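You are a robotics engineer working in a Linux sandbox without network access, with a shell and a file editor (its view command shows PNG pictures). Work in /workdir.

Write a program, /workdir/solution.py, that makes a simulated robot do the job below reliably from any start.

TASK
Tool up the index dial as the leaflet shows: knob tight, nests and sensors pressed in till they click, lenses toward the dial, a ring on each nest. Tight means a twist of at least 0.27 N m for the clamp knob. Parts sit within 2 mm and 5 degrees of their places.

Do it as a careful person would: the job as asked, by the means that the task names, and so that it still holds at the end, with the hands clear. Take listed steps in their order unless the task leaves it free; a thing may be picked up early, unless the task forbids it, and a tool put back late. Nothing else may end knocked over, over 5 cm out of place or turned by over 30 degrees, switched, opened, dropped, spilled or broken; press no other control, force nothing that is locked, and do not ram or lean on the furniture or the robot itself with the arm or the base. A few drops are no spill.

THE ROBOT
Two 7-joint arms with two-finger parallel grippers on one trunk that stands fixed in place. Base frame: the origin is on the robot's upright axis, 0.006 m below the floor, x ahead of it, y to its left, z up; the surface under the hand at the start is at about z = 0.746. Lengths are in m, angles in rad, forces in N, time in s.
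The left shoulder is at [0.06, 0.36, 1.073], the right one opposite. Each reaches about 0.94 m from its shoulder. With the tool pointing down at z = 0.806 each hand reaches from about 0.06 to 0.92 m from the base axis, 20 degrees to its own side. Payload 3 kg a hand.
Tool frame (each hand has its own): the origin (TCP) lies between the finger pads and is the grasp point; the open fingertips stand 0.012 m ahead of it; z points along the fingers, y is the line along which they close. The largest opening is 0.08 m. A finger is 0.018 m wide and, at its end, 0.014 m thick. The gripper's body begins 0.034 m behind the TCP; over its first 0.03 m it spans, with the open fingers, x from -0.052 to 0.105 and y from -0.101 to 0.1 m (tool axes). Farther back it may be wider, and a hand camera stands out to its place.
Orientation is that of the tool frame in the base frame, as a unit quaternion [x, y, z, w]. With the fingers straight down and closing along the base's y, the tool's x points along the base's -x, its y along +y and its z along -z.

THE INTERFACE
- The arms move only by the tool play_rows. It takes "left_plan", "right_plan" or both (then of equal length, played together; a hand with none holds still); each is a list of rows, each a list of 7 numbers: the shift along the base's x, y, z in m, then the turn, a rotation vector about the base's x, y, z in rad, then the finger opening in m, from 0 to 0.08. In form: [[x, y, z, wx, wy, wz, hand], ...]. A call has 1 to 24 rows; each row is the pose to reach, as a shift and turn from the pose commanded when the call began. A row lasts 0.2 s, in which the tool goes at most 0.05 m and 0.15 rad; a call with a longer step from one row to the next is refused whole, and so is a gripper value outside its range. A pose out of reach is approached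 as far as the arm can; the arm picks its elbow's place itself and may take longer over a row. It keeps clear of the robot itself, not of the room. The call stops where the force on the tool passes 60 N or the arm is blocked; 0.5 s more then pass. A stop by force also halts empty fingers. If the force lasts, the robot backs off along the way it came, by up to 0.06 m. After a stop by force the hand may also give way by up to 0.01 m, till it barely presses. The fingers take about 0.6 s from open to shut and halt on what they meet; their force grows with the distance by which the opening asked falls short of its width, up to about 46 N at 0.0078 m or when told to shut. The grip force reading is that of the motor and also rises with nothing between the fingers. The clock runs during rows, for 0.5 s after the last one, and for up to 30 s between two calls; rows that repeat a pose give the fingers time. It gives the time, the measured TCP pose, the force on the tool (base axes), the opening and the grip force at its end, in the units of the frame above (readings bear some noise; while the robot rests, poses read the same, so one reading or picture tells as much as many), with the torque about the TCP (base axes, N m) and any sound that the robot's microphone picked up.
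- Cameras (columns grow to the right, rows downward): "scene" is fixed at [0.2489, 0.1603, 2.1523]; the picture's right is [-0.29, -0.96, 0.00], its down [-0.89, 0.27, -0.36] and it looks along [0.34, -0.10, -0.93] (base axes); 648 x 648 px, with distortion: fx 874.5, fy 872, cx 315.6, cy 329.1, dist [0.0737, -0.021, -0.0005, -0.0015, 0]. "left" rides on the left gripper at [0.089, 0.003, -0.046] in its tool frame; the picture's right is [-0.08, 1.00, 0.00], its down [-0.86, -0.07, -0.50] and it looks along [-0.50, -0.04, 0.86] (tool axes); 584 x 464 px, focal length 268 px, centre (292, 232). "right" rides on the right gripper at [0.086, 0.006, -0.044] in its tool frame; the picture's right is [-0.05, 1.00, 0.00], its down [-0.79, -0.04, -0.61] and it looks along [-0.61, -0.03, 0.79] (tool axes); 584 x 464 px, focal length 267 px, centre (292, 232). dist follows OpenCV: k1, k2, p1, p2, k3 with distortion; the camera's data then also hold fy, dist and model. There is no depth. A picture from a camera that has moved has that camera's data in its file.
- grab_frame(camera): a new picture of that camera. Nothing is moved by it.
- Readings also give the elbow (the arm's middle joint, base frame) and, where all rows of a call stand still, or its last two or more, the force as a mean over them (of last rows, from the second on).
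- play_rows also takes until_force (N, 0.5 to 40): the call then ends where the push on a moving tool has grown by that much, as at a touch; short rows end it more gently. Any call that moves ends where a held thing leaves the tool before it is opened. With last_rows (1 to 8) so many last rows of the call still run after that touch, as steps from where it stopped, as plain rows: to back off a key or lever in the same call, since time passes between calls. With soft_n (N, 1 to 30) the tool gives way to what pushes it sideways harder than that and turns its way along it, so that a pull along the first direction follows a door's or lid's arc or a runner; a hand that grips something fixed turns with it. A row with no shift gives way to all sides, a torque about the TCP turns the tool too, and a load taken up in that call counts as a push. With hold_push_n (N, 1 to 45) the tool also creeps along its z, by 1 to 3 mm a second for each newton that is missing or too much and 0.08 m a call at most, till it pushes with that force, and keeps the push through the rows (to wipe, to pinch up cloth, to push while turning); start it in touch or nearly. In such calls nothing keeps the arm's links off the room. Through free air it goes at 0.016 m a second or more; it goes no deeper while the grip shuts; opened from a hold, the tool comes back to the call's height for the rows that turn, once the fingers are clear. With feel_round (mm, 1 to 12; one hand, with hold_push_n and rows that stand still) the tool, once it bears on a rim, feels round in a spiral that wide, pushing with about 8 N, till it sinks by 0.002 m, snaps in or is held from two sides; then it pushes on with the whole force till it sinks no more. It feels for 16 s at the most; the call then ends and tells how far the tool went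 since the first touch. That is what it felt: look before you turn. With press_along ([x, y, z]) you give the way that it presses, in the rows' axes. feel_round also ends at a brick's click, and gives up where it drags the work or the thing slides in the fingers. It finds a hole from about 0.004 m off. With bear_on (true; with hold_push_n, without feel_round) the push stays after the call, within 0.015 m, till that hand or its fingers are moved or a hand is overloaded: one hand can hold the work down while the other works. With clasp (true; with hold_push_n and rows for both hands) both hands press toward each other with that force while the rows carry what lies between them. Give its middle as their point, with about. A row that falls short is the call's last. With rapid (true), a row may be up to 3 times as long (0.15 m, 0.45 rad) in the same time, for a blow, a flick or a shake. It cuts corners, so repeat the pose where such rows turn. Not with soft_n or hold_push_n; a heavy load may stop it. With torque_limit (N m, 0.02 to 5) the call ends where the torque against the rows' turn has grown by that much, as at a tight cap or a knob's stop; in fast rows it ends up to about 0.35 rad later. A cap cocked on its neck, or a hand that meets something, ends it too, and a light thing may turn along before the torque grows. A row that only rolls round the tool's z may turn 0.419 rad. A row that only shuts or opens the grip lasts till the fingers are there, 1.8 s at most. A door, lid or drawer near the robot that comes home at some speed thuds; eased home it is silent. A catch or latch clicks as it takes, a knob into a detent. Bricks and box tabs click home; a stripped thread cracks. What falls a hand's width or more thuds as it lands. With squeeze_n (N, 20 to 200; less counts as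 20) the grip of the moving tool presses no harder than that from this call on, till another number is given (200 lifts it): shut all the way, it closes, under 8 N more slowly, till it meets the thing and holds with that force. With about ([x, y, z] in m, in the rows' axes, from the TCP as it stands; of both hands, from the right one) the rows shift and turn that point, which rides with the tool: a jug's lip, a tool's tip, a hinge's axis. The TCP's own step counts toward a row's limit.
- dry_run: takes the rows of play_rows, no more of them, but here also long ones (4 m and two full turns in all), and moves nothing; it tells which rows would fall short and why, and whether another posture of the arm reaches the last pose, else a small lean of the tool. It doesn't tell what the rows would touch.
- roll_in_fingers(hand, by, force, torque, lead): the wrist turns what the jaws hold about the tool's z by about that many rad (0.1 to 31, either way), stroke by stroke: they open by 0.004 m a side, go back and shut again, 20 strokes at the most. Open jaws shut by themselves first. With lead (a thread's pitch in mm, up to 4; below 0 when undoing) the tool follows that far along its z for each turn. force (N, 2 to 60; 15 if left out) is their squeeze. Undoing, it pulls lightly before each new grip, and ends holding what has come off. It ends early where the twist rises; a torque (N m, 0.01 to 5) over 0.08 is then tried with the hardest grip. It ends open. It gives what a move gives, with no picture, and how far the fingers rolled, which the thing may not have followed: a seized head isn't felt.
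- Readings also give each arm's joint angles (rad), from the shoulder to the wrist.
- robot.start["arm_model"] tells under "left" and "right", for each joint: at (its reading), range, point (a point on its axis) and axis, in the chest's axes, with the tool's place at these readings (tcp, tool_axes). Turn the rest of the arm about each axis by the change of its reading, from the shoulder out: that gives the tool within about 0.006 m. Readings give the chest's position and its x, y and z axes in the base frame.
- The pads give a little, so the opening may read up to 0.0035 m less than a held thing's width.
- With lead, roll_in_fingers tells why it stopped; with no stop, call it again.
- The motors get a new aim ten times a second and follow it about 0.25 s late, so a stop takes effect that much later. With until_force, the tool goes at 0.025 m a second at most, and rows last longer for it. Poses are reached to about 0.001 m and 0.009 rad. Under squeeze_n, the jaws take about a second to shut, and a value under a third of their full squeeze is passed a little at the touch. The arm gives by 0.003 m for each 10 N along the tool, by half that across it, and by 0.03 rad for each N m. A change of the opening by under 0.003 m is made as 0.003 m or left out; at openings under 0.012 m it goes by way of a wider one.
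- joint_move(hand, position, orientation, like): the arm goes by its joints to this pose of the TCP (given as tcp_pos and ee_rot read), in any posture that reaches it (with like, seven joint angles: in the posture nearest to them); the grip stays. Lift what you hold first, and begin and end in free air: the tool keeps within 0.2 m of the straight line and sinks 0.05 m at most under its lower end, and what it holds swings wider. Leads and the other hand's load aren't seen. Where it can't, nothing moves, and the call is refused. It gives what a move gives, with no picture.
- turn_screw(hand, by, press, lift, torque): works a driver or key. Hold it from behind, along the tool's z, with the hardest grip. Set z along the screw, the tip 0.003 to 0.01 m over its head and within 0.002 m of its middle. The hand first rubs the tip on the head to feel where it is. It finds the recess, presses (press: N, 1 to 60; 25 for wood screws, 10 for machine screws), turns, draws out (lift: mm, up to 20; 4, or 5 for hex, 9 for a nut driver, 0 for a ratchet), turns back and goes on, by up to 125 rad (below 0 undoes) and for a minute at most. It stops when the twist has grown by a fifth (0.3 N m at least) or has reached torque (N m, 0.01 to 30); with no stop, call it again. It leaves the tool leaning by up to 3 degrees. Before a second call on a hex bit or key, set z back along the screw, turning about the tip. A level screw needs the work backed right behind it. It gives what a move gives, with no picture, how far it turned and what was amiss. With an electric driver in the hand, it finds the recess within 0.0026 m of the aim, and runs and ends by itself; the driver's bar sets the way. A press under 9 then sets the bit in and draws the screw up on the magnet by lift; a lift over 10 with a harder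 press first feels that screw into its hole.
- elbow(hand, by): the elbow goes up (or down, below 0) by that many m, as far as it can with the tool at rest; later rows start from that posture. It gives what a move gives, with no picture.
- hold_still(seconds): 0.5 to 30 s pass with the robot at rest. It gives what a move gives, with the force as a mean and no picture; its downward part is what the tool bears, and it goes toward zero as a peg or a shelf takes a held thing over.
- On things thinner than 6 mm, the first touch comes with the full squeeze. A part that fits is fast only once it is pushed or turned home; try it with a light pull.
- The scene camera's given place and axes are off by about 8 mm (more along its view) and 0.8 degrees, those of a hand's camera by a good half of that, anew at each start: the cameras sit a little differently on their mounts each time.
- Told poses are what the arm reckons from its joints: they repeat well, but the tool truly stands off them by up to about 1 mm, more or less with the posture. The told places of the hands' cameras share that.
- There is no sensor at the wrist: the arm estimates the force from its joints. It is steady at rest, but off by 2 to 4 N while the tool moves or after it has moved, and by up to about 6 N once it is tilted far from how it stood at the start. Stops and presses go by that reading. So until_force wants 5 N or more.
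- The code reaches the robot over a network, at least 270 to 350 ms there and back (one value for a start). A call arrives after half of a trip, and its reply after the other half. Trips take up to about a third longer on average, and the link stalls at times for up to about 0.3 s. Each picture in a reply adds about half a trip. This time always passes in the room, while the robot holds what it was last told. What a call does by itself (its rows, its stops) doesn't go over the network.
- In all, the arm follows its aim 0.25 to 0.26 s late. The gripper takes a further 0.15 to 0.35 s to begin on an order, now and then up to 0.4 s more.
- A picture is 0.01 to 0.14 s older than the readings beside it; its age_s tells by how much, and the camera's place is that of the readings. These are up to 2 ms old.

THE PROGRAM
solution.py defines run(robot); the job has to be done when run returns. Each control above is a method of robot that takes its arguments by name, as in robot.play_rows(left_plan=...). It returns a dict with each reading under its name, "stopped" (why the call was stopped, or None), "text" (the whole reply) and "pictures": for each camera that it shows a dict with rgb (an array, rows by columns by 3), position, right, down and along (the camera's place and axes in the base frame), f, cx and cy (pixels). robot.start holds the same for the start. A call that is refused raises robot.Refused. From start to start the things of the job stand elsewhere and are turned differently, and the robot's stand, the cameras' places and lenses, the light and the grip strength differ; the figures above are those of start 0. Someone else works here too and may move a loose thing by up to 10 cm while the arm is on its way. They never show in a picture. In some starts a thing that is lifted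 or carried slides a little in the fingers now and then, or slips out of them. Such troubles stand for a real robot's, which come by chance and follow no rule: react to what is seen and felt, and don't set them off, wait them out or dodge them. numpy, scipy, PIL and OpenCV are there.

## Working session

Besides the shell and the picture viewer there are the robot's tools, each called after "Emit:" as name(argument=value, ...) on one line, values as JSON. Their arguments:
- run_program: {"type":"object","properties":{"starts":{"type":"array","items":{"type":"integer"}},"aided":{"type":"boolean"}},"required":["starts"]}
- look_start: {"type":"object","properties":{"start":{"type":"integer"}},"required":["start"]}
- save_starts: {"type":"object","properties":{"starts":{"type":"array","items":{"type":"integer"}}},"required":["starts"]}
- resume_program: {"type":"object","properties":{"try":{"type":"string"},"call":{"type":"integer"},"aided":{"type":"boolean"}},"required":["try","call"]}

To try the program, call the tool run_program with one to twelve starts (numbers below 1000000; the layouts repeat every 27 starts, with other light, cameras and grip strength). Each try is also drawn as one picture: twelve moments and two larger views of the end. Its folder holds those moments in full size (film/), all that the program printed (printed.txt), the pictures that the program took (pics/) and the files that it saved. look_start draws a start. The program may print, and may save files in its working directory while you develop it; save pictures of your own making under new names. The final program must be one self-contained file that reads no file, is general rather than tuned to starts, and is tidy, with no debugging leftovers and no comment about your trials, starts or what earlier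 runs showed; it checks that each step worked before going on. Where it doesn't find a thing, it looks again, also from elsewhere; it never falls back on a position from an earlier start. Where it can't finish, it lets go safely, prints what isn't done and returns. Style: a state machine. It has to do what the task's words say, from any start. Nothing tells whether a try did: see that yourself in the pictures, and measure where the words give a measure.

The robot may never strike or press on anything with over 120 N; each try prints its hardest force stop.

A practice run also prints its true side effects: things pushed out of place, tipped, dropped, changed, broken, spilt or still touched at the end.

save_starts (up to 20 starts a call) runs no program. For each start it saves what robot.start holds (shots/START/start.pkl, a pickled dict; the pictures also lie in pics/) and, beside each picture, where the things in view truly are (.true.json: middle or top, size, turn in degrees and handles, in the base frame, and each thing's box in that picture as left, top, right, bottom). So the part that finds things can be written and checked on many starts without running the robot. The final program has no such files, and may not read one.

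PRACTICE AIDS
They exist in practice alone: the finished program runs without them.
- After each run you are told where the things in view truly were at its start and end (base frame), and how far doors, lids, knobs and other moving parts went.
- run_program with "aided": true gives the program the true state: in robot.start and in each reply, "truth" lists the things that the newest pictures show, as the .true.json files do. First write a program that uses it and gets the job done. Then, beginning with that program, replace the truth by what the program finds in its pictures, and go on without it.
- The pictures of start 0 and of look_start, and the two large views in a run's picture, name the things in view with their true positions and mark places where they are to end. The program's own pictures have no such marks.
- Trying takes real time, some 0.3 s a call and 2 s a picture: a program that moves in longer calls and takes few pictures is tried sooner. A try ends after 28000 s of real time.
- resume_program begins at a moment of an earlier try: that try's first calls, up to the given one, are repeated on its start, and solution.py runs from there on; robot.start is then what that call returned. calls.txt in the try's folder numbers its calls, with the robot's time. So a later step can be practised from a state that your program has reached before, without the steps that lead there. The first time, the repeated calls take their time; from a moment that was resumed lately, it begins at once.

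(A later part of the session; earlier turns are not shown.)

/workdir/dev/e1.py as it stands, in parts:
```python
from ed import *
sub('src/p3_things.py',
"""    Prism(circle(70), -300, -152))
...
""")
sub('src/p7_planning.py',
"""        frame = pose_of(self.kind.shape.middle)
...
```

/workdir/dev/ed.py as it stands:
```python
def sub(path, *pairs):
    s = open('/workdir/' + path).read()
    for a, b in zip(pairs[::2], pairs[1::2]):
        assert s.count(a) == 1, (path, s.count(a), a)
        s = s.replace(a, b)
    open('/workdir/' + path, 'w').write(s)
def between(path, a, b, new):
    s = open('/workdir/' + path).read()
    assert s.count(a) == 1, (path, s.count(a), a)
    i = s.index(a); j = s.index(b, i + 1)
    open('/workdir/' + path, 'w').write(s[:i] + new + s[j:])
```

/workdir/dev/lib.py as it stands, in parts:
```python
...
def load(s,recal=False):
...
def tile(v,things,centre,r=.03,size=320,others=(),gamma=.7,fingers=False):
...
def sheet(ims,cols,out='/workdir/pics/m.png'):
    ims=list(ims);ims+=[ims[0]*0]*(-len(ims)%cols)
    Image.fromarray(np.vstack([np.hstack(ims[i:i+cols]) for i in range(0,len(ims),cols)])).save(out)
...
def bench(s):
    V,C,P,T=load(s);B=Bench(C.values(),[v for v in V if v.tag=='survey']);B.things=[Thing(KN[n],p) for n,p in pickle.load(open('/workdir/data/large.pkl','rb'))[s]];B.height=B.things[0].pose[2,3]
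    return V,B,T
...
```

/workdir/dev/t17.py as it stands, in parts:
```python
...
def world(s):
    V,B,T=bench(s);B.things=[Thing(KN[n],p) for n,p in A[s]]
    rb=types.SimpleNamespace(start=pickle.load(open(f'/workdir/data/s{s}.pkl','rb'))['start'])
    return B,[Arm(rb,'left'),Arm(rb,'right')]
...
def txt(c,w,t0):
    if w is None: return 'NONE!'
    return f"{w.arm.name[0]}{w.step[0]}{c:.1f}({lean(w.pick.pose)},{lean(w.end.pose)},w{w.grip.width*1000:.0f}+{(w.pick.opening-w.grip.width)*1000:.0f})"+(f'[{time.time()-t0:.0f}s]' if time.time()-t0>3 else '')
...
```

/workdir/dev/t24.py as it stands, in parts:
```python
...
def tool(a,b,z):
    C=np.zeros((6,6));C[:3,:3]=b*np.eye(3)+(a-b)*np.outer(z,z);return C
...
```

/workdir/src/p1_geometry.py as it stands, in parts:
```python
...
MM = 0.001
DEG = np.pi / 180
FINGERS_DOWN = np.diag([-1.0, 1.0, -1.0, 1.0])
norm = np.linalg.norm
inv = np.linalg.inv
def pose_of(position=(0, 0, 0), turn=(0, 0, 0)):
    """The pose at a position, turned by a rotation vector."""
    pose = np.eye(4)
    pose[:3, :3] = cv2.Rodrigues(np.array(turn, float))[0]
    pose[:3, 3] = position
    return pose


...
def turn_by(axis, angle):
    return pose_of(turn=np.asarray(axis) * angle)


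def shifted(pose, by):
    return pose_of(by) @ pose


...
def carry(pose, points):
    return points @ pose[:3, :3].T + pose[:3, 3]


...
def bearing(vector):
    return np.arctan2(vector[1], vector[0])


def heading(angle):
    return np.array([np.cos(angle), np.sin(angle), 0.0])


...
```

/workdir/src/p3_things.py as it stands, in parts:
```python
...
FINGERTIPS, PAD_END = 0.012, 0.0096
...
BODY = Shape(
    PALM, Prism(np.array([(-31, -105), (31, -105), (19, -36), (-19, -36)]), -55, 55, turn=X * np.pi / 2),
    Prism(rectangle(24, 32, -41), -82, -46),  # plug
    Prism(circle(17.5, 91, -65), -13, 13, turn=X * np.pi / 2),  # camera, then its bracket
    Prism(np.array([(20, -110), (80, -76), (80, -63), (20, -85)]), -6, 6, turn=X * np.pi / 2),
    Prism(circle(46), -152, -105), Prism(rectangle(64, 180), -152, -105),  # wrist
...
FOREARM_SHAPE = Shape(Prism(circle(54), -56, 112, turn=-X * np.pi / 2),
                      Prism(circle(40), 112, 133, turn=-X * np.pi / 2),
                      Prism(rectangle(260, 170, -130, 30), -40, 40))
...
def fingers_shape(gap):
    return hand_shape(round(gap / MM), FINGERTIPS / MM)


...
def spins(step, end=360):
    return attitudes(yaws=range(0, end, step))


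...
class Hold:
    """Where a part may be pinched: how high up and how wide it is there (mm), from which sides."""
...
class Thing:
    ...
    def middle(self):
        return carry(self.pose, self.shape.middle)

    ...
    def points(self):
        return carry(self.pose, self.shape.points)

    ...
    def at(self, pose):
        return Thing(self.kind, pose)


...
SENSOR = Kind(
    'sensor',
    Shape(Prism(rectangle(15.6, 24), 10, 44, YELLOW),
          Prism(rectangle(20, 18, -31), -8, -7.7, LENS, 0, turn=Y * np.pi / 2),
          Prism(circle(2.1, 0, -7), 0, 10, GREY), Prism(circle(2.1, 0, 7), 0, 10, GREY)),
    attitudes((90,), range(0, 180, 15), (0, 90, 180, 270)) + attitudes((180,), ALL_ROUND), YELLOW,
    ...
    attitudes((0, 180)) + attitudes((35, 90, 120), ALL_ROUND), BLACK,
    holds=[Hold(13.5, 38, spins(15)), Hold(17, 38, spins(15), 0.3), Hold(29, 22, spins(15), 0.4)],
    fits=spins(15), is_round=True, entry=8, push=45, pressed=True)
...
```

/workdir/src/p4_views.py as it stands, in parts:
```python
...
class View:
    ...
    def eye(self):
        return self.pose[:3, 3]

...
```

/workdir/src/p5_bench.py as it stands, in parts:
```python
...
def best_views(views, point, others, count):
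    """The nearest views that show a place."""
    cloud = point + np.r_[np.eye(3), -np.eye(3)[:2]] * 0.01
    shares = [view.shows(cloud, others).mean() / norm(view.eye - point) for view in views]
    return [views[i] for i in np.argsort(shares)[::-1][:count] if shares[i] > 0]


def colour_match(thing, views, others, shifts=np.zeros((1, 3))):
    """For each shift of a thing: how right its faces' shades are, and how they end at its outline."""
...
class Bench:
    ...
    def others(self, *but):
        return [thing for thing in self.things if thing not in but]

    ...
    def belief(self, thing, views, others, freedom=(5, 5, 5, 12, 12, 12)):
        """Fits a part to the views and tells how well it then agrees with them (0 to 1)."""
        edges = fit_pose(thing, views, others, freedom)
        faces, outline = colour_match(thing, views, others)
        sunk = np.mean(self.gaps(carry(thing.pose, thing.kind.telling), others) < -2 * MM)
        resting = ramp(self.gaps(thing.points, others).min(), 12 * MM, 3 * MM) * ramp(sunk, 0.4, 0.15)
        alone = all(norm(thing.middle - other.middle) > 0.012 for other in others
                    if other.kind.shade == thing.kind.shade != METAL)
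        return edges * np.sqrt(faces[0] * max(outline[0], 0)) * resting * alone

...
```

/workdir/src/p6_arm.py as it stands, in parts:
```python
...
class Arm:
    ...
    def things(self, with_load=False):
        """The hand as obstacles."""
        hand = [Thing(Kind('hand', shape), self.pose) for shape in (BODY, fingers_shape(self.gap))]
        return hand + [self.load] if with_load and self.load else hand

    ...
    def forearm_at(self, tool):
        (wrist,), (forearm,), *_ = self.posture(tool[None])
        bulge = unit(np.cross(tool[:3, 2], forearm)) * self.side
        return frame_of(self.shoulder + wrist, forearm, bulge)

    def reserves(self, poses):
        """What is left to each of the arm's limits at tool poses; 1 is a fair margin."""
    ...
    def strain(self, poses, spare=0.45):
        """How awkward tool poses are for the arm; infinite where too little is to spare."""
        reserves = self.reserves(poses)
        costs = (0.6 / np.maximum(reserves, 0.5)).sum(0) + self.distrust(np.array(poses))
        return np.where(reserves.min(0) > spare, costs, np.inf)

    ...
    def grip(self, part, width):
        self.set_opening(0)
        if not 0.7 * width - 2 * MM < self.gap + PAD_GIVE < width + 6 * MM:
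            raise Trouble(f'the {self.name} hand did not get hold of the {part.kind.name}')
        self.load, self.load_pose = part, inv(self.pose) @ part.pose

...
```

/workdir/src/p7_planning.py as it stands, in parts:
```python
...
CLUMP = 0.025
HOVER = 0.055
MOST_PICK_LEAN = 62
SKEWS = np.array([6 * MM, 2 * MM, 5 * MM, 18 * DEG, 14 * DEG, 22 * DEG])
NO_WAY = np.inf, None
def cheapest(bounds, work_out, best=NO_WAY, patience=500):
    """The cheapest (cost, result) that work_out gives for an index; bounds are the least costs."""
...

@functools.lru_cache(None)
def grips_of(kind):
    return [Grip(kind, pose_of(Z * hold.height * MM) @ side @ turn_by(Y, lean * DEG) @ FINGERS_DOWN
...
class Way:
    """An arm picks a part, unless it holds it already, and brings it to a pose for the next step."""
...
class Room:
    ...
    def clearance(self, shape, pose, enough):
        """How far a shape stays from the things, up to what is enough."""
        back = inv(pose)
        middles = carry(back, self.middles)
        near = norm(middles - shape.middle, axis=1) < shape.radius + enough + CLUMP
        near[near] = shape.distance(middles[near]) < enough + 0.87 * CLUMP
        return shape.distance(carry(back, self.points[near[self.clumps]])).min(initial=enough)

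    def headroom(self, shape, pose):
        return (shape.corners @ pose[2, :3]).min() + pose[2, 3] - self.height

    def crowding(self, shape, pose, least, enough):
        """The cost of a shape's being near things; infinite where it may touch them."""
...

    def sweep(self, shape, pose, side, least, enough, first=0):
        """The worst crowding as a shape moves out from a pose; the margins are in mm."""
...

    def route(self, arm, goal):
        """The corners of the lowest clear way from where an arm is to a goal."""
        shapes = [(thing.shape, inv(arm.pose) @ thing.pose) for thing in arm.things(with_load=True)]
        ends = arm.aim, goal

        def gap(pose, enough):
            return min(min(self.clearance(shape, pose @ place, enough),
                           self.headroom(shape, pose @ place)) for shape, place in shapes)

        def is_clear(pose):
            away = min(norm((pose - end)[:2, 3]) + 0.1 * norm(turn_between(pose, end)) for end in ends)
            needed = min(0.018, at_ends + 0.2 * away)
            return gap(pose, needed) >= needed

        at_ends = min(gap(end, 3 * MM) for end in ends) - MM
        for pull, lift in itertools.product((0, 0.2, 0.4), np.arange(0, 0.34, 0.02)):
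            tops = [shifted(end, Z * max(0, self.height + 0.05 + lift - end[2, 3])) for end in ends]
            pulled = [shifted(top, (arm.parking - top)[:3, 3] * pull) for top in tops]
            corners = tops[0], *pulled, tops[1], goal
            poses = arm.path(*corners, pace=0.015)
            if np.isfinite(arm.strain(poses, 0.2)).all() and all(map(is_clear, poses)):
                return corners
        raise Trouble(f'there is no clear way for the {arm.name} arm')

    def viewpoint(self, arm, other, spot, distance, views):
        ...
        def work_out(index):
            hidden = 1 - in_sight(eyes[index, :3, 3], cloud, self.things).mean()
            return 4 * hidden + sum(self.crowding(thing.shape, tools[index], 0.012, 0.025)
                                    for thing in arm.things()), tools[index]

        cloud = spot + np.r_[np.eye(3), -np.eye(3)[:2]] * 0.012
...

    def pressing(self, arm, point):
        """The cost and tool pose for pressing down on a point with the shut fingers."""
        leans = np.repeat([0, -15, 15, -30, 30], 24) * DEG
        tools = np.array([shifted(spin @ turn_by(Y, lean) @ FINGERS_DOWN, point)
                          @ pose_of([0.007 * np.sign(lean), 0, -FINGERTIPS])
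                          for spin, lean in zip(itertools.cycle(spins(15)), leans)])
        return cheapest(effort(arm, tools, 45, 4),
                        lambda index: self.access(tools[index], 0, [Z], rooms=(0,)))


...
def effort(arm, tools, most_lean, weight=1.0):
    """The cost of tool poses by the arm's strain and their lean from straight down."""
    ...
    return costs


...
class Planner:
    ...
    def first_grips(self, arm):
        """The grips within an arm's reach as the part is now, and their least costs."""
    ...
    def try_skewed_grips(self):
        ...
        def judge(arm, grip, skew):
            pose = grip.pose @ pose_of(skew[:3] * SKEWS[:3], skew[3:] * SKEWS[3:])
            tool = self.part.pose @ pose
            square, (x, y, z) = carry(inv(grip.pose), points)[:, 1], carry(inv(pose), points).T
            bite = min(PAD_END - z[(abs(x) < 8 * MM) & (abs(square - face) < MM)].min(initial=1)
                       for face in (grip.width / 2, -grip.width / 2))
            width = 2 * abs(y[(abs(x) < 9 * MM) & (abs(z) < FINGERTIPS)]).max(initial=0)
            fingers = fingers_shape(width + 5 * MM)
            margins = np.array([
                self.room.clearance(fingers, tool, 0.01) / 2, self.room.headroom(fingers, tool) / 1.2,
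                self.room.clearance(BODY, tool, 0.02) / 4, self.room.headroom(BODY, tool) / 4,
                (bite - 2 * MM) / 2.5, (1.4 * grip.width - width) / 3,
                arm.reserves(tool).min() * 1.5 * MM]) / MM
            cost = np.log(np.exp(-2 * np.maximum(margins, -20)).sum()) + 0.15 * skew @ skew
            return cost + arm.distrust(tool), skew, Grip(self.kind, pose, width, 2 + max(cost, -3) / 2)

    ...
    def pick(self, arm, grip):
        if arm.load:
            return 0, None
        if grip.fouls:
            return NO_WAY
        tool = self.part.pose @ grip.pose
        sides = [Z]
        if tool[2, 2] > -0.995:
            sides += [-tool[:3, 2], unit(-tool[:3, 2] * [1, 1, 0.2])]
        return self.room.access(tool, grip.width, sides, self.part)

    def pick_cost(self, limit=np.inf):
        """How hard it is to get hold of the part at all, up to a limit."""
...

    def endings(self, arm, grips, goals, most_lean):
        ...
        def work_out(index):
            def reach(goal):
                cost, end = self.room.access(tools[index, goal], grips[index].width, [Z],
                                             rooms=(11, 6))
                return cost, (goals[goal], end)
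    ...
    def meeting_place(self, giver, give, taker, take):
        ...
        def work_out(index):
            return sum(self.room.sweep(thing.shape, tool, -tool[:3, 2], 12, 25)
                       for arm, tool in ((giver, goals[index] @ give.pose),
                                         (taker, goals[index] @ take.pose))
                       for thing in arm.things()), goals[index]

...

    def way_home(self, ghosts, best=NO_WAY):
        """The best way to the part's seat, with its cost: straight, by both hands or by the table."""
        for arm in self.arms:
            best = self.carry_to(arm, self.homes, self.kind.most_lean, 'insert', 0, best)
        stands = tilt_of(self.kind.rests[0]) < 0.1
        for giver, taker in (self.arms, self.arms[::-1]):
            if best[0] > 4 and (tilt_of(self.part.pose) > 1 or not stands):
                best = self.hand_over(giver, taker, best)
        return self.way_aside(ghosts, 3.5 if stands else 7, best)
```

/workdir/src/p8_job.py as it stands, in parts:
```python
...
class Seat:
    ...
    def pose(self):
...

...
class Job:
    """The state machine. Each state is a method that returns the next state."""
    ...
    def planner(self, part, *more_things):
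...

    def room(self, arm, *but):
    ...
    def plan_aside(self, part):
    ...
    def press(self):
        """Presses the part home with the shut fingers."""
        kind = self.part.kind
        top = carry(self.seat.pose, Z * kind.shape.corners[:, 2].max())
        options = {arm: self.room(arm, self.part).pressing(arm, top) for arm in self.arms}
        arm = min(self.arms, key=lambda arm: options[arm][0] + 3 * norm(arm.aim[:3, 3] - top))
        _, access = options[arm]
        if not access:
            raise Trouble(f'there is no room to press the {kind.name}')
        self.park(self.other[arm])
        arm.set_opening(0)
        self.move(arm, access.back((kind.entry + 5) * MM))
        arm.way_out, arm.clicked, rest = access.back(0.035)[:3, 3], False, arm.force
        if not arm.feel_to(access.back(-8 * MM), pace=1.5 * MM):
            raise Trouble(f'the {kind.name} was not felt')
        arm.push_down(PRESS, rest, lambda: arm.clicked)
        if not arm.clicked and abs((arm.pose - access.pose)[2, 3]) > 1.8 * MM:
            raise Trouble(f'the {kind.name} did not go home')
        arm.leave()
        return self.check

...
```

View /workdir/pics/m.png

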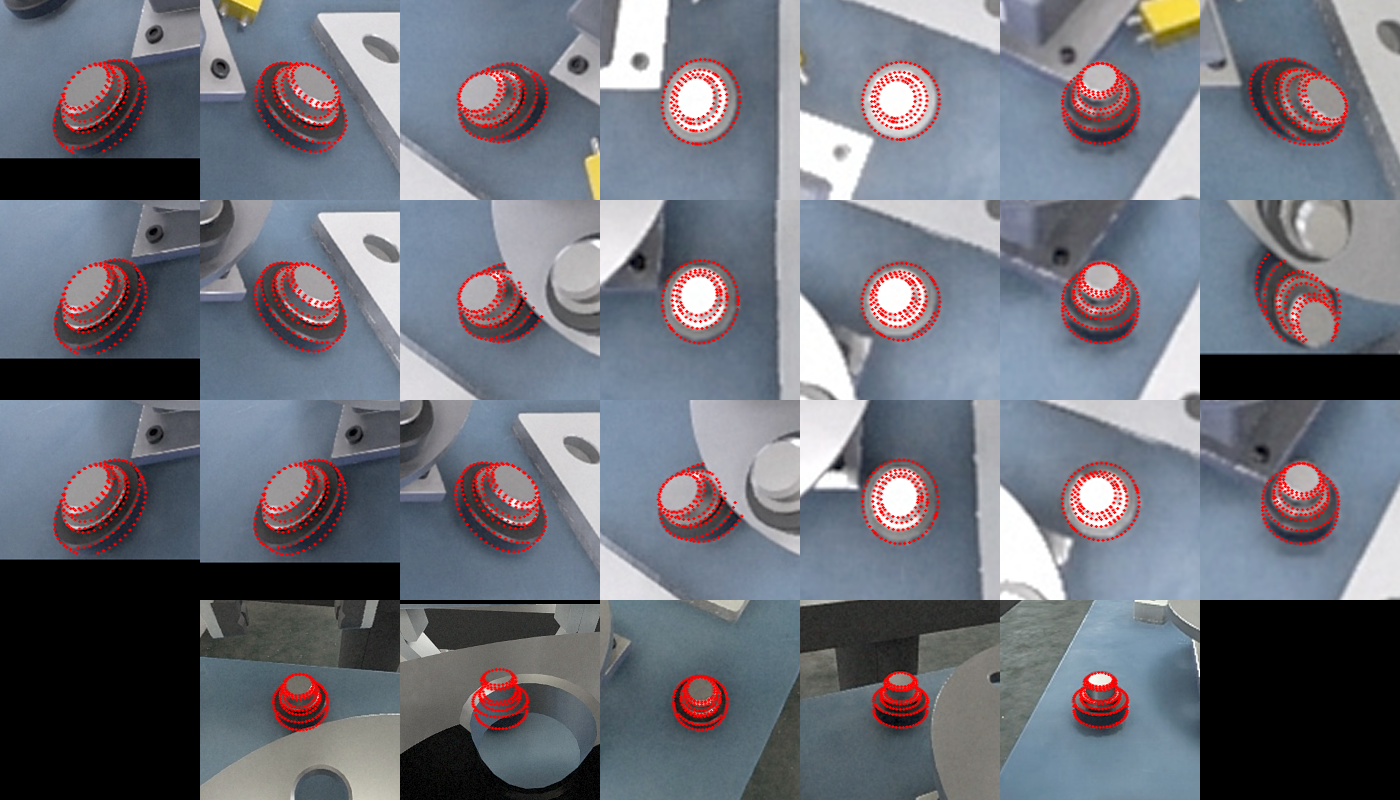

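```bash
cd /workdir/dev; cat > e2.py <<'E'
from ed import *
sub('src/p3_things.py',"Hold(29, 22, spins(15), 0.4)]","Hold(28.5, 22, spins(15), 0.1)]")
sub('src/p5_bench.py',
"""        faces, outline = colour_match(thing, views, others)
        sunk""","""        least_glare = sorted(views, key=lambda view: -colour_match(thing, [view], others)[0][0])
        faces, outline = colour_match(thing, least_glare[:max(3, len(views) - 2)], others)
        sunk""")
sub('src/p7_planning.py',
'''    def route(self, arm, goal):''','''    def forearm_crowding(self, arm, tool):
        return self.crowding(FOREARM_SHAPE, arm.forearm_at(tool), FOREARM_MARGIN, 0.03)

    def reach(self, arm, pose, *more, **options):
        """Like access, for the hand together with its forearm."""
        extra = self.forearm_crowding(arm, pose)
        cost, access = self.access(pose, *more, **options) if extra < np.inf else NO_WAY
        return cost + extra, access

    def route(self, arm, goal):''',
"HOVER = 0.055\n","HOVER = 0.055\nFOREARM_MARGIN = 0.01\n",
"""            return min(min(self.clearance(shape, pose @ place, enough),
                           self.headroom(shape, pose @ place)) for shape, place in shapes)
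""","""            placed = [(shape, pose @ place) for shape, place in shapes]
            placed.append((FOREARM_SHAPE, shifted(arm.forearm_at(pose), -Z * FOREARM_MARGIN)))
            return min(min(self.clearance(*pair, enough), self.headroom(*pair)) for pair in placed)
""",
"""            return 4 * hidden + sum(self.crowding(thing.shape, tools[index], 0.012, 0.025)
                                    for thing in arm.things()), tools[index]
""","""            hand = sum(self.crowding(thing.shape, tools[index], 0.012, 0.025) for thing in arm.things())
            return 4 * hidden + hand + self.forearm_crowding(arm, tools[index]), tools[index]
""",
"lambda index: self.access(tools[index], 0, [Z], rooms=(0,)))","lambda index: self.reach(arm, tools[index], 0, [Z], rooms=(0,)))",
"return self.room.access(tool, grip.width, sides, self.part)","return self.room.reach(arm, tool, grip.width, sides, self.part)",
"""self.room.access(tools[index, goal], grips[index].width, [Z],
                                             rooms""","""self.room.reach(arm, tools[index, goal], grips[index].width, [Z],
                                            rooms""",
"""            return sum(self.room.sweep(thing.shape, tool, -tool[:3, 2], 12, 25)
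""","""            return sum(self.room.sweep(thing.shape, tool, -tool[:3, 2], 12, 25)
                       + self.room.forearm_crowding(arm, shifted(tool, -Z * 0.02))
""",
"""            bite = min(PAD_END - z[(abs(x) < 8 * MM) & (abs(square - face) < MM)].min(initial=1)
                       for face in (grip.width / 2, -grip.width / 2))
""","""            held = (abs(x) < 6.5 * MM) & (abs(abs(square) - grip.width / 2) < MM)
            if self.kind.is_round:
                held &= abs(square) > 0.97 * norm(points[:, :2], axis=1)
            bite = min(PAD_END - z[held & (square * side > 0)].min(initial=1) for side in (1, -1))
""",
"""                (bite - 2 * MM) / 2.5,""","""                (self.room.clearance(FOREARM_SHAPE, arm.forearm_at(tool), 0.03) - 8 * MM) / 4,
                (bite - 2 * MM) / 2.5,""")
E
python e2.py; time python t17.py "range(54,81)"
```

```text
54 CLEAR sensor 2.9>inf rp3.3(0,0,w24+11) CLEAR sensor inf>inf NONE! CLEAR nest 0.5>1.3 rp0.7(0,0,w38+20) se:rh4.7(15,60,w24+20) se:NONE!
55 CLEAR sensor 3.3>inf lp4.3(30,30,w16+11) CLEAR nest inf>inf NONE! CLEAR nest 0.8>2.9 lp1.3(15,15,w38+20)[6s] se:rh4.4(15,61,w24+20)[4s] se:lh4.6(15,72,w16+20) ne:NONE!
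56 CLEAR sensor 0.9>1.9 lp1.3(0,0,w24+11) CLEAR nest 0.4>1.3 lp0.8(0,0,w38+20)[3s] CLEAR nest 0.6>2.0 rp1.1(16,15,w38+20) do:li2.7(30,30,w14+20) se:lh4.2(15,52,w24+20) se:lh4.9(0,52,w24+20)
57 CLEAR sensor inf>inf NONE! CLEAR sensor 2.9>4.4 lp3.5(15,15,w44+20) CLEAR washer 0.9>1.7 lp1.5(0,0,w34+20) CLEAR nest inf>inf NONE! CLEAR nest 0.8>2.1 lp1.3(0,0,w22+20)[4s] se:lh5.1(0,60,w24+20) se:NONE! ne:NONE!
58 se:lh4.5(15,52,w24+20) se:rp9.1(0,0,w24+20)
59 CLEAR sensor inf>inf NONE! kn:lp4.5(15,15,w38+20) se:rh10.3(15,32,w44+20) se:NONE!
60 CLEAR nest 0.6>2.5 lp1.1(15,15,w38+20)[5s] CLEAR dowel 0.4>2.4 lp0.8(0,0,w14+20)[4s] kn:lp4.4(15,15,w38+20) se:lh4.3(0,32,w24+20) se:rh4.6(15,60,w24+20) ne:ri1.7(15,15,w22+20)[4s]
61 CLEAR sensor inf>inf NONE! CLEAR sensor 2.3>inf lp2.6(0,0,w24+20) CLEAR nest 0.7>1.7 lp1.5(15,15,w38+20)[4s] do:li2.8(30,30,w14+20) se:lh4.4(15,57,w24+20) se:NONE!
62 CLEAR sensor 3.4>inf rp3.9(15,15,w44+20) CLEAR nest 0.7>2.1 lp1.2(16,15,w38+20) se:rh4.1(15,52,w24+20) se:lh5.5(15,32,w24+20) ri:ri1.9(15,15,w32+11)[5s]
63 CLEAR sensor inf>inf NONE! CLEAR dowel 1.1>5.0 rp1.7(0,0,w14+20)[6s] wa:li2.7(15,15,w34+20) se:rh5.0(30,60,w24+20) se:NONE! ri:ri1.9(15,15,w32+20)[4s]
64 CLEAR sensor 0.5>2.1 lp0.9(0,0,w24+20) CLEAR nest 0.6>2.1 lp1.1(15,15,w38+20)[4s] wa:li2.8(15,15,w34+20) kn:lp4.6(15,15,w38+20) se:lh4.1(15,52,w24+20) se:lh4.2(15,52,w24+20)
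65 CLEAR sensor inf>inf NONE! se:lh4.7(15,60,w24+20) se:NONE!
66 CLEAR nest 0.9>3.0 lp1.3(8,0,w22+20) wa:li2.7(15,15,w34+20) kn:rp4.6(0,0,w38+20) se:li3.7(35,30,w24+20) se:lp8.5(15,15,w24+20) ne:li1.3(0,0,w22+20)[4s] ne:li4.5(30,30,w38+20)
67 CLEAR sensor 4.0>inf lp5.0(30,30,w16+20) CLEAR sensor 0.6>1.9 rp1.4(0,0,w24+20) CLEAR nest 1.0>3.3 lp1.4(8,0,w22+20)[4s] se:li3.5(45,45,w16+20) se:rh4.1(15,52,w24+20)
68 CLEAR sensor 0.7>2.1 lp1.4(0,0,w24+20) se:rh4.5(30,80,w24+20) se:rh4.6(0,32,w24+20)
69 CLEAR sensor 0.7>2.0 lp1.6(15,15,w24+20) CLEAR nest 0.7>2.3 lp1.3(17,15,w38+20) wa:li2.8(15,15,w34+20) se:lh4.2(15,52,w24+20) se:rh4.4(15,52,w24+20) ne:ri2.1(15,15,w22+20)[3s] ne:li2.9(1,30,w38+20)
70 CLEAR nest 0.7>2.1 lp1.0(8,0,w38+20)[3s] wa:li2.8(0,0,w34+20) se:lh4.5(15,52,w24+20) se:rh7.4(0,47,w24+20)
71 CLEAR sensor 2.2>5.3 rp2.6(0,0,w44+20) CLEAR nest 0.5>2.3 lp1.0(15,15,w38+20)[5s] se:lh4.2(15,52,w24+20) se:lh4.6(0,52,w24+20)
72 CLEAR nest 1.0>2.4 lp1.3(8,0,w22+20)[4s] CLEAR dowel 0.4>2.1 rp0.9(15,15,w14+20)[4s] wa:li2.9(15,15,w34+20) se:lh4.5(30,80,w24+20) se:lh7.8(0,32,w24+20)
73 CLEAR nest 0.7>1.5 rp1.2(17,15,w38+20) CLEAR dowel 0.6>2.9 lp1.0(0,0,w14+20)[5s] do:li4.2(30,30,w14+20) se:lh4.1(15,57,w24+20) se:lh4.5(0,52,w24+20) ne:ri1.8(0,0,w22+20)[3s]
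75 CLEAR sensor 2.2>inf lp2.6(0,0,w44+20) CLEAR nest inf>inf NONE! CLEAR nest 1.2>2.9 rp1.7(15,15,w22+20)[3s] se:lh4.3(0,52,w24+20) se:lh4.3(15,52,w24+20) ne:NONE!
74 CLEAR nest 0.6>2.5 rp1.2(15,15,w38+20)[8s] wa:ri2.9(15,15,w34+20) se:rh5.5(0,32,w24+20)[8s] se:rh6.5(0,72,w24+11)[7s]
76 CLEAR sensor 1.4>inf rp2.0(14,0,w24+20) CLEAR nest 0.5>1.3 lp1.0(0,0,w38+20) wa:li2.7(15,15,w34+20) kn:lp4.5(15,15,w38+20) se:lh4.2(15,72,w24+20) se:rh4.2(15,72,w24+20)
77 CLEAR sensor 4.6>inf rp5.2(27,15,w44+20) CLEAR nest 1.1>2.5 lp1.4(7,0,w22+20)[3s] kn:lp4.5(15,15,w38+20) se:lh4.4(15,52,w24+20)[7s] se:rh8.0(0,40,w44+20)[8s] ne:ri2.1(15,15,w22+20)[4s] ne:li1.4(0,0,w22+20)[4s] ne:ri3.1(15,15,w22+20)
78 CLEAR sensor 4.3>inf lp4.8(15,15,w44+20) CLEAR nest 0.5>1.5 rp0.8(0,0,w38+20)[5s] kn:lp4.7(15,15,w38+20) se:lh4.4(0,32,w24+20)[8s] se:lh8.7(0,40,w44+20)[7s] ne:ri2.5(30,30,w22+20)
79 CLEAR sensor inf>inf NONE! se:lh5.8(15,52,w24+20) se:NONE! ne:ri2.0(15,15,w22+20)[5s]
80 wa:li2.7(15,15,w34+20) se:lh4.2(15,52,w24+20) se:lh4.8(30,63,w24+20) ne:ri1.6(0,0,w22+20)[3s] ri:ri1.5(15,15,w32+20)[4s]
real	7m39.092s
user	14m45.629s
sys	0m1.382s
```

```bash
cd /workdir/dev; cat > t31.py <<'E'
from t17 import *
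def job(s):
    B,arms=world(s);rb=arms[0].robot;J=Job(rb);J.bench=B;J.indexer.part=B.things[0];return J
def f(s):
    J=job(s);B=J.bench;I=B.things[0].pose
    for t in B.things[6:]:
        if norm((t.middle-carry(I,X*.04))[:2])<.22 and J.planner(t).pick_cost(2.6)>2.5:
            t0=time.time();c,w=J.plan_aside(t);r=''
            if w: r=f"res {w.arm.reserves(w.pick.pose).min():.1f} fore {J.planner(t).room.clearance(FOREARM_SHAPE,w.arm.forearm_at(w.pick.pose),.1)*1000:.0f}"
            print(s,t.kind.name,(t.middle*1000).round()[:2],carry(inv(I),t.middle).round(3)[:2]*1000,txt(c,w,t0),r,flush=True)
if __name__=='__main__': Pool(2).map(f,eval(sys.argv[1]),1)
E
time python t31.py "[54,55,57,59,61,62,63,65,67,75,77,78,79]"
```

```text
55 sensor [568. -41.] [-95. -17.] lp2.1(20,20,w17+11)[12s] res 8.1 fore 100
54 sensor [696. -93.] [   2. -102.] rp2.1(5,5,w25+11)[14s] res 6.5 fore 100
55 nest [876. -38.] [213. -33.] rp5.2(34,34,w25+20)[5s] res 1.1 fore 18
54 sensor [841. -70.] [147. -80.] rp4.3(20,36,w26+20)[13s] res 1.7 fore 24
57 sensor [645. -25.] [-24. -72.] rp4.1(19,19,w48+20)[13s] res 2.7 fore 100
59 sensor [304.   9.] [-149.   42.] rp2.0(16,16,w26+20)[7s] res 3.6 fore 100
57 sensor [866. 140.] [198.  93.] lp2.6(17,17,w44+20) res 1.7 fore 27
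57 nest [863.  50.] [195.   3.] lp4.3(23,23,w25+20)[7s] res 1.3 fore 35
59 sensor [ 424. -142.] [ -17. -100.] lp2.4(9,9,w48+11)[14s] res 5.5 fore 76
61 sensor [392.  31.] [-63. 115.] rp3.0(10,10,w25+11)[9s] res 4.5 fore 80
62 sensor [540.  21.] [-89. -22.] rp2.8(5,5,w45+20)[12s] res 2.4 fore 100
65 sensor [865. -16.] [166.  34.] NONE! 
63 sensor [616. -48.] [ 93. -49.] lp3.4(12,12,w27+20)[18s] res 8.7 fore 86
67 sensor [521. -76.] [ -58. -107.] rp1.9(12,12,w48+20)[13s] res 5.9 fore 100
75 nest [844. -41.] [196.  38.] rp2.9(19,19,w26+20)[13s] res 1.6 fore 47
67 sensor [471. -74.] [-107. -103.] rp1.6(4,4,w27+20)[12s] res 1.8 fore 100
77 sensor [456.  46.] [-4. 91.] rp3.5(17,7,w25+11)[12s] res 5.4 fore 97
78 sensor [637.   4.] [183.  57.] lp1.9(12,12,w45+20)[11s] res 4.9 fore 100
79 sensor [582.  56.] [92. 54.] rp3.4(11,11,w28+11)[13s] res 9.2 fore 94
78 sensor [471.  34.] [15. 69.] rp3.6(29,29,w46+20)[11s] res 8.6 fore 100
real	2m20.256s
user	4m34.844s
sys	0m1.245s
```

```bash
cd /workdir/dev; cat > e3.py <<'E'
from ed import *
between('src/p7_planning.py',"    def pressing(self","@functools.lru_cache(None)\ndef hand_as_room",
'''    def pressing(self, arm, point, stroke=np.zeros((1, 3))):
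        """The cost and access for pressing the shut fingers on a point, all along a stroke."""
        def work_out(index):
            found = [self.reach(arm, shifted(tools[index], shift), 0, [Z], rooms=(0,))
                     for shift in stroke]
            return max(cost for cost, _ in found), found[0][1]

        leans = np.repeat([0, -15, 15, -30, 30], 24) * DEG
        tools = np.array([shifted(spin @ turn_by(Y, lean) @ FINGERS_DOWN, point)
                          @ pose_of([0.007 * np.sign(lean), 0, -FINGERTIPS])
                          for spin, lean in zip(itertools.cycle(spins(15)), leans)])
        costs = np.max([effort(arm, shifted(tools, shift), 45, 4) for shift in stroke], axis=0)
        return cheapest(costs, work_out)


''')
sub('src/p7_planning.py',
"    def way_home(self",'''    def way_dragged(self):
        """The best way to drag a part to where it can be gripped, with its cost."""
        def work_out(index):
            arm, stroke = options[index]
            poses = [shifted(self.part.pose, shift) for shift in stroke[1:]]
            if min(self.room.clearance(self.kind.shape, pose, MM) for pose in poses) < MM:
                return NO_WAY
            there = copy.copy(self)
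            there.part = self.part.at(poses[-1])
            there.starts = {arm: there.first_grips(arm) for arm in self.arms}
            later = there.pick_cost(4)
            cost, access = self.room.pressing(arm, top, stroke[::2]) if later < 4 else NO_WAY
            return cost + later, Way(arm, None, access, 'drag', poses[-1], None)

        top = self.part.middle * [1, 1, 0] + Z * self.part.points[:, 2].max()
        options = [(arm, np.outer(np.linspace(0, length, 7), heading(angle * DEG)))
                   for arm in self.arms for length in (0.04, 0.07, 0.1) for angle in range(0, 360, 15)]
        return cheapest([10 * norm(stroke[-1]) for _, stroke in options], work_out)

    def way_home(self''')
E
python e3.py; cat > t32.py <<'E'
from t31 import *
def f(s):
    J=job(s);B=J.bench;I=B.things[0].pose
    for t in B.things[6:]:
        if norm((t.middle-carry(I,X*.04))[:2])<.22 and J.planner(t).pick_cost(4)>3.9:
            t0=time.time();c,w=J.planner(t).way_dragged();r='NONE'
            if w: r=f"{w.arm.name} {c:.1f} lean {lean(w.pick.pose)} {(w.goal-t.pose)[:2,3]*1000} res {w.arm.reserves(w.pick.pose).min():.1f}"
            print(s,t.kind.name,(t.middle*1000).round()[:2],r,f'{time.time()-t0:.0f}s',flush=True)
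if __name__=='__main__': Pool(2).map(f,eval(sys.argv[1]),1)
E
time python t32.py "[65,54,55,57,59,61,63,79]"
```

```text
65 sensor [865. -16.] NONE 1s
54 sensor [841. -70.] right 3.7 lean 15 [ 18.12 -67.61] res 1.0 2s
57 sensor [645. -25.] NONE 0s
55 nest [876. -38.] right 6.5 lean 30 [ 25.88 -96.59] res 0.6 13s
57 nest [863.  50.] NONE 13s
59 sensor [ 424. -142.] left 2.0 lean 0 [  0. -70.] res 4.0 8s
61 sensor [392.  31.] right 2.2 lean 0 [10.35 38.64] res 1.5 7s
63 sensor [616. -48.] NONE 0s
79 sensor [582.  56.] NONE 0s
real	0m39.638s
user	1m16.232s
sys	0m1.105s
```

```bash
cd /workdir/dev; cat > t33.py <<'E'
from t31 import *
J=job(65);B=J.bench;t=[t for t in B.things if t.kind is SENSOR and t.middle[0]>.8][0];P=J.planner(t)
print(P.room.clearance(t.shape,t.pose,.05))
top=t.middle*[1,1,0]+Z*t.points[:,2].max();print(top,B.height)
for a in J.arms:
    print(a.name,P.room.pressing(a,top)[0])
    res=[]
    for gap in (0,.08):
      for tip in ((0,) if gap==0 else (.047,-.047)):
        for tl in range(0,45,5):
          for az in range(0,360,15 if tl else 360):
            for sp in spins(15):
                T=shifted(turn_by(heading(az*DEG),tl*DEG)@sp@FINGERS_DOWN,top)@pose_of([0,-tip,-FINGERTIPS]);T=shifted(T,Z*(top[2]-carry(T,fingers_shape(gap).corners)[:,2].min())) if gap==0 else shifted(T,Z*.008*np.sin(tl*DEG))
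                r=a.reserves(T).min()
                if r>.5:
                    m=[P.room.clearance(BODY,T,.03),P.room.clearance(fingers_shape(gap),T,.03),P.room.headroom(fingers_shape(gap),T),P.room.clearance(FOREARM_SHAPE,a.forearm_at(T),.05)-.008]
                    res.append((round(min(m)*1000,1),gap,tip,tl,az,round(bearing(sp[:3,0])/DEG),round(r,1),np.array(m)*1000))
    for g in (0,.08):
        for r in sorted([r for r in res if r[1]==g],key=lambda r:-r[0])[:5]: print(r)
for ang in range(0,360,30):
    u=copy.copy(P);u.part=t.at(shifted(t.pose,heading(ang*DEG)*.07));u.starts={a:u.first_grips(a) for a in J.arms};print(ang,u.pick_cost(9),end='; ')
E
python t33.py
```

```text
0.008230796740597937
[ 0.87 -0.02  0.75] 0.7372494212418983
left inf
(np.float64(-4.7), 0, 0, 40, 225, 180, np.float64(0.8), array([-4.75,  4.75, 16.19, 40.94]))
(np.float64(-5.1), 0, 0, 40, 225, 60, np.float64(0.8), array([-5.1 ,  0.58, 16.19, 40.82]))
(np.float64(-5.1), 0, 0, 40, 225, -120, np.float64(0.8), array([-5.1 ,  0.58, 16.19, 40.82]))
(np.float64(-5.2), 0, 0, 40, 225, -165, np.float64(0.8), array([-5.22,  7.13, 16.19, 41.11]))
(np.float64(-5.4), 0, 0, 40, 225, 0, np.float64(0.8), array([-5.42,  4.75, 16.19, 40.94]))
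(np.float64(-4.4), 0.08, -0.047, 40, 195, 90, np.float64(1.7), array([-3.53, -4.45, -1.14, 42.  ]))
(np.float64(-5.4), 0.08, 0.047, 35, 195, -90, np.float64(1.3), array([-5.39, -4.39,  0.72, 42.  ]))
(np.float64(-5.4), 0.08, -0.047, 35, 195, 90, np.float64(1.3), array([-5.39, -4.39,  0.72, 42.  ]))
(np.float64(-6.6), 0.08, 0.047, 40, 195, -60, np.float64(0.9), array([-6.55, -5.35, 14.49, 42.  ]))
(np.float64(-6.7), 0.08, 0.047, 25, 255, -165, np.float64(1.3), array([-6.66,  5.78, -5.17, 23.08]))
right inf
(np.float64(-4.5), 0, 0, 30, 315, -165, np.float64(0.5), array([-4.49,  4.29, 16.19, 13.19]))
(np.float64(-6.8), 0, 0, 40, 330, 30, np.float64(0.7), array([-6.77, -0.29, 16.19, 19.5 ]))
(np.float64(-7.2), 0, 0, 35, 315, -165, np.float64(0.8), array([-7.17,  1.49, 16.19,  6.08]))
(np.float64(-8.7), 0, 0, 30, 300, -165, np.float64(1.1), array([-8.69,  1.16, 16.19,  2.32]))
(np.float64(-9.8), 0, 0, 40, 330, 45, np.float64(0.7), array([-9.85, -1.07, 16.19, 18.17]))
(np.float64(-4.7), 0.08, -0.047, 25, 255, 180, np.float64(0.6), array([-4.7 ,  1.39, 15.07, 14.17]))
(np.float64(-6.8), 0.08, -0.047, 40, 345, 60, np.float64(2.2), array([-6.8 , 14.07, 14.49, 33.12]))
(np.float64(-7.2), 0.08, -0.047, 35, 345, 60, np.float64(1.6), array([-7.23, 12.71, 14.68, 34.23]))
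(np.float64(-7.5), 0.08, -0.047, 30, 345, 60, np.float64(1.0), array([-7.45, 11.69, 14.87, 35.44]))
(np.float64(-8.2), 0.08, -0.047, 25, 345, 75, np.float64(1.0), array([-8.2 , -1.16, 15.76, 37.64]))
0 9; 30 9; 60 9; 90 9; 120 9; 150 9; 180 9; 210 9; 240 9; 270 9; 300 9; 330 9; 
```

```bash
cd /workdir/dev; cat > e4.py <<'E'
from ed import *
between('src/p7_planning.py',"    def pressing(self","@functools.lru_cache(None)\ndef hand_as_room",
'''    def pressing(self, arm, tools, stroke=np.zeros((1, 3))):
        """The cost and access for the best of these poses of the shut hand, all along a stroke."""
        def work_out(index):
            found = [self.reach(arm, shifted(tools[index], shift), 0, [Z], rooms=(0,))
                     for shift in stroke]
            return max(cost for cost, _ in found), found[0][1]

        costs = np.max([effort(arm, shifted(tools, shift), 45, 4) for shift in stroke], axis=0)
        return cheapest(costs + 3 * abs(tools[:, 2, 1]), work_out)


@functools.lru_cache(None)
def touches():
    """Poses of the shut hand in which the lowest point of its fingertips lies in the origin."""
    leans = [np.eye(4)] + [turn_by(heading(way * DEG), lean * DEG)
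                           for lean in (15, 22, 30, 37) for way in range(0, 360, 15)]
    tools = [lean @ spin @ FINGERS_DOWN for lean in leans for spin in spins(15)]
    return np.array([tool @ pose_of([*np.sign(tool[2, :2].round(2)) * [0.007, 0.012], -FINGERTIPS])
                     for tool in tools])


''')
between('src/p7_planning.py',"    def way_dragged(self","    def way_home(self",
'''    def way_dragged(self):
        """The best way to drag a part to where it can be gripped, with its cost."""
        def work_out(index):
            arm, stroke = options[index]
            poses = [shifted(self.part.pose, shift) for shift in stroke[1:]]
            if min(self.room.clearance(self.kind.shape, pose, MM) for pose in poses) < 0:
                return NO_WAY
            there = copy.copy(self)
            there.part = self.part.at(poses[-1])
            there.starts = {arm: there.first_grips(arm) for arm in self.arms}
            later = there.pick_cost(6)
            cost, access = self.room.pressing(arm, starts[arm], stroke) if later < 6 else NO_WAY
            return cost + later, Way(arm, None, access, 'drag', poses[-1], None)

        points = self.part.points
        top = points[points[:, 2] > points[:, 2].max() - MM]
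        rim = top[(top @ np.transpose([heading(way * DEG) for way in range(0, 360, 60)])).argmax(0)]
        for share in (0, 0.5, 0.8):
            spots = np.unique(top.mean(0) * (1 - share) + rim * share, axis=0)
            tools = np.concatenate([shifted(touches(), spot) for spot in spots])
            starts = {arm: np.array([tool for tool in tools[np.isfinite(arm.strain(tools))]
                                     if self.room.reach(arm, tool, 0, [Z], rooms=(0,))[1]])
                      for arm in self.arms}
            options = [(arm, np.outer(np.linspace(0, length, 7), heading(way * DEG)))
                       for arm in self.arms if len(starts[arm])
                       for length in (0.04, 0.08, 0.12, 0.16) for way in range(0, 360, 10)]
            best = cheapest([10 * norm(stroke[-1]) for _, stroke in options], work_out)
            if best[1]:
                return best
        return NO_WAY

''')
sub('src/p8_job.py',"self.room(arm, self.part).pressing(arm, top)","self.room(arm, self.part).pressing(arm, shifted(touches(), top))\n                  ")
E
python e4.py; time python t32.py "[65,54,55,57,59,61,63,79]"
```

```text
65 sensor [865. -16.] NONE 1s
54 sensor [841. -70.] right 3.2 lean 22 [ 13.89 -78.78] res 1.4 7s
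55 nest [876. -38.] right 6.3 lean 30 [ 13.89 -78.78] res 0.5 16s
59 sensor [ 424. -142.] left 1.9 lean 0 [ 13.89 -78.78] res 4.1 18s
57 sensor [645. -25.] NONE 41s
61 sensor [392.  31.] right 2.1 lean 0 [ 6.95 39.39] res 1.5 17s
57 nest [863.  50.] left 6.0 lean 30 [-13.68  37.59] res 1.0 16s
63 sensor [616. -48.] NONE 46s
79 sensor [582.  56.] NONE 55s
real	2m12.019s
user	4m7.343s
sys	0m1.230s
```

```bash
cd /workdir/dev; cat > t33.py <<'E'
from t31 import *
from scipy.optimize import minimize
J=job(65);B=J.bench;t=[t for t in B.things if t.kind is SENSOR and t.middle[0]>.8][0];P=J.planner(t)
print([a.shoulder for a in J.arms],B.things[0].pose[:3,3],carry(B.things[0].pose,np.array([.118,.038,.0675])))
pts=t.points;top=pts[pts[:,2]>pts[:,2].max()-MM];print(top.min(0)*1000,top.max(0)*1000)
rng=np.random.default_rng(0)
for a in J.arms:
  for spot in (top.mean(0),top[top[:,0].argmax()],top[top[:,1].argmax()],top[top[:,1].argmin()]):
    spot=spot*.8+.2*top.mean(0)
    def m(x):
        T=pose_of(turn=[x[0],x[1],0])@turn_by(Z,x[2])@FINGERS_DOWN;T=shifted(T@pose_of([*np.clip(T[2,:2]*20,-1,1)*[.007,.012],-FINGERTIPS]),spot)
        return np.array([P.room.clearance(BODY,T,.03)*1000,P.room.clearance(fingers_shape(0),T,.03)*1000,P.room.clearance(FOREARM_SHAPE,a.forearm_at(T),.05)*1000-8,a.reserves(T).min()*8])
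    X0=sorted(rng.uniform([-1,-1,-3.2],[1,0,3.2],(1500,3)),key=lambda x:-m(x).min())[:8]
    r=min([minimize(lambda x:-m(x).min(),x,method='Nelder-Mead') for x in X0],key=lambda r:r.fun)
    print(a.name,spot*1000,r.x/DEG,m(r.x))
E
python t33.py; cat > t34.py <<'E'
from t31 import *
V,B,T=bench(65);J=job(65);B=J.bench;t=[t for t in B.things if t.kind is SENSOR and t.middle[0]>.8][0]
print([a for a in T if a['name']=='ring sensor'])
sheet([tile(v,[t],t.middle,.1,330,B.others(t)) for v in best_views(V,t.middle,B.others(t),4)],4)
E
python t34.py; for s in 11 38; do python - <<E
import json,glob
for f in glob.glob('/workdir/shots/$s/pics/*scene*.true.json'):
    d=json.load(open(f));d=d if isinstance(d,list) else d.get('things',d)
    print($s,[(t['centre'],t.get('yaw')) for t in d if 'sensor' in t['name']])
E
done
```

```text
[array([0.06, 0.36, 1.07]), array([ 0.06, -0.36,  1.07])] [ 0.7  -0.06  0.74] [ 0.82 -0.02  0.8 ]
[845.31 -40.51 753.44] [880.51  -0.53 753.44]
left [862.91 -20.52 753.44] [ -47.09  -26.22 -179.01] [-1.93  7.85 38.68 -1.93]
left [876.99 -13.21 753.44] [-34.3  -34.4   -4.98] [-3.76  8.54 26.32 -3.76]
left [860.92  -4.53 753.44] [-62.08 -22.02 136.55] [ 3.54  3.54 17.45  3.54]
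left [864.9  -36.51 753.44] [-40.68 -31.46  27.34] [-7.22  8.14 29.39 -7.22]
right [862.91 -20.52 753.44] [  29.86  -17.9  -165.79] [-1.34  7.74 20.9  -1.34]
right [876.99 -13.21 753.44] [  35.42  -25.13 -162.43] [-2.01 10.23 -1.1  -2.01]
right [860.92  -4.53 753.44] [  39.39  -16.46 -160.98] [-4.08  4.45 18.27 -4.08]
right [864.9  -36.51 753.44] [  25.46  -18.18 -167.91] [ 0.42  9.79 25.81  0.42]
[{'name': 'ring sensor', 'centre': [0.572, 0.361, 0.745], 'size': [0.024, 0.016, 0.044], 'yaw': -174.0, 'tilt': 90, 'foot_top_z': [0.737, 0.753]}, {'name': 'ring sensor', 'centre': [0.865, -0.015, 0.745], 'size': [0.024, 0.016, 0.044], 'yaw': -24.0, 'tilt': 90, 'foot_top_z': [0.737, 0.753]}]
11 [([0.572, 0.361, 0.745], -174.0), ([0.865, -0.015, 0.745], -24.0)]
38 [([0.572, 0.361, 0.745], -174.0), ([0.865, -0.015, 0.745], -24.0)]
```

View /workdir/pics/m.png

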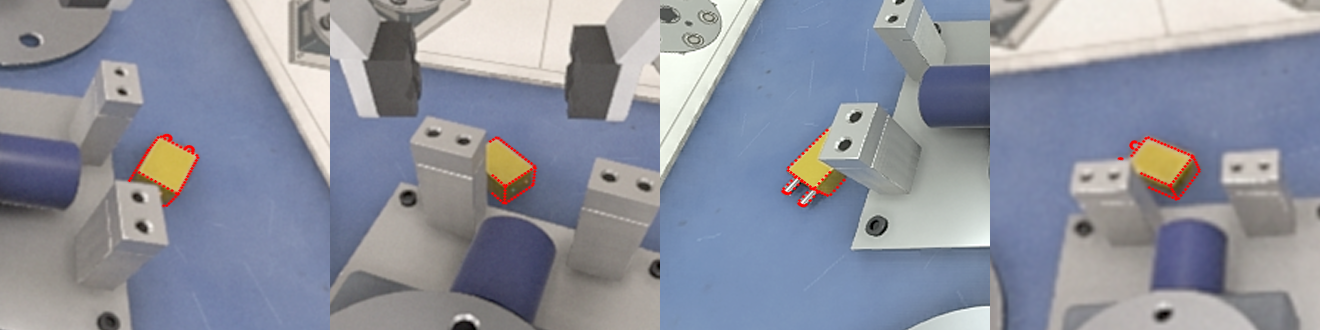

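```bash
cd /workdir/dev; cat > t33.py <<'E'
from t31 import *
from scipy.optimize import minimize
J=job(65);B=J.bench;t=[t for t in B.things if t.kind is SENSOR and t.middle[0]>.8][0];P=J.planner(t)
pts=t.points;top=pts[pts[:,2]>pts[:,2].max()-MM]
def f(i):
  rng=np.random.default_rng(0);a=J.arms[i]
  for gap,tip,hw in ((0,0,.012),(.08,.047,.005),(.08,-.047,.005)):
    def m(x):
        spot=top.mean(0)+t.pose[:3,1]*.008*np.sin(x[3])+t.pose[:3,2]*.013*np.sin(x[4])
        T=pose_of(turn=[x[0],x[1],0])@turn_by(Z,x[2])@FINGERS_DOWN;T=shifted(T@pose_of([*np.clip(T[2,:2]*20,-1,1)*[.007,hw]-[0,tip],-FINGERTIPS]),spot)
        F=a.forearm_at(T)
        return np.array([P.room.clearance(BODY,T,.03)*1000,P.room.headroom(BODY,T)*1000,P.room.clearance(fingers_shape(gap),T,.03)*1000,P.room.headroom(fingers_shape(gap),T)*2000,P.room.clearance(FOREARM_SHAPE,F,.05)*1000-8,P.room.headroom(FOREARM_SHAPE,F)*1000-8,a.reserves(T).min()*8])
    X0=sorted(rng.uniform([-1.3,-1,-3.2,-2,-2],[1.3,0,3.2,2,2],(4000,5)),key=lambda x:-m(x).min())[:25]
    R=sorted([minimize(lambda x:-m(x).min(),x,method='Nelder-Mead') for x in X0],key=lambda r:r.fun)
    for r in R[:2]: print(a.name,gap,tip,r.x[:3]/DEG,np.sin(r.x[3:]),m(r.x))
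Pool(2).map(f,[0,1])
E
time python t33.py
```

```text
right 0 0 [  26.48  -18.71 -167.33] [-0.98  0.78] [ 0.32 18.51  9.82 28.99 23.28 97.64  0.32]
right 0 0 [  32.71  -22.92 -163.19] [-0.93 -0.52] [-0.56 10.1   9.31 28.37  6.2  79.29 -0.56]
right 0.08 0.047 [  38.    -13.56 -163.07] [-0.81  0.72] [  2.04  21.32  17.22  28.23  36.66 111.14   2.13]
right 0.08 0.047 [  36.83  -12.61 -162.45] [-0.65  0.87] [  1.91  22.95  16.52  28.35  39.19 113.94   1.91]
right 0.08 -0.047 [24.83  1.3  65.6 ] [0.98 0.99] [  0.84  44.31   5.4   29.91  42.   143.16   0.84]
right 0.08 -0.047 [24.71  0.91 65.14] [0.82 1.  ] [  0.81  44.55   6.    29.93  42.   142.68   0.81]
left 0 0 [-59.87 -20.14 126.01] [ 0.92 -0.98] [ 4.6   2.13  2.13 27.63 21.11 56.8   2.13]
left 0 0 [-59.57 -22.32 126.5 ] [ 0.43 -0.96] [ 1.36  1.36  1.36 27.7  20.31 55.95  1.36]
left 0.08 0.047 [-54.2  -10.4  -37.79] [ 0.98 -0.98] [ 6.51  8.12  9.86 27.2  42.   98.53  6.51]
left 0.08 0.047 [-55.51 -10.28 -36.63] [ 0.99 -0.81] [ 6.13  6.13 10.97 27.1  42.   97.2   6.13]
left 0.08 -0.047 [-65.31  -7.55 117.9 ] [ 0.46 -0.68] [10.66  7.8   7.79 27.32 33.33 74.09  7.79]
left 0.08 -0.047 [-67.04  -9.29 116.71] [ 0.1  -0.95] [ 9.12  7.59  7.59 27.38 28.35 67.99  7.59]
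real	2m48.001s
user	5m17.100s
sys	0m0.356s
```

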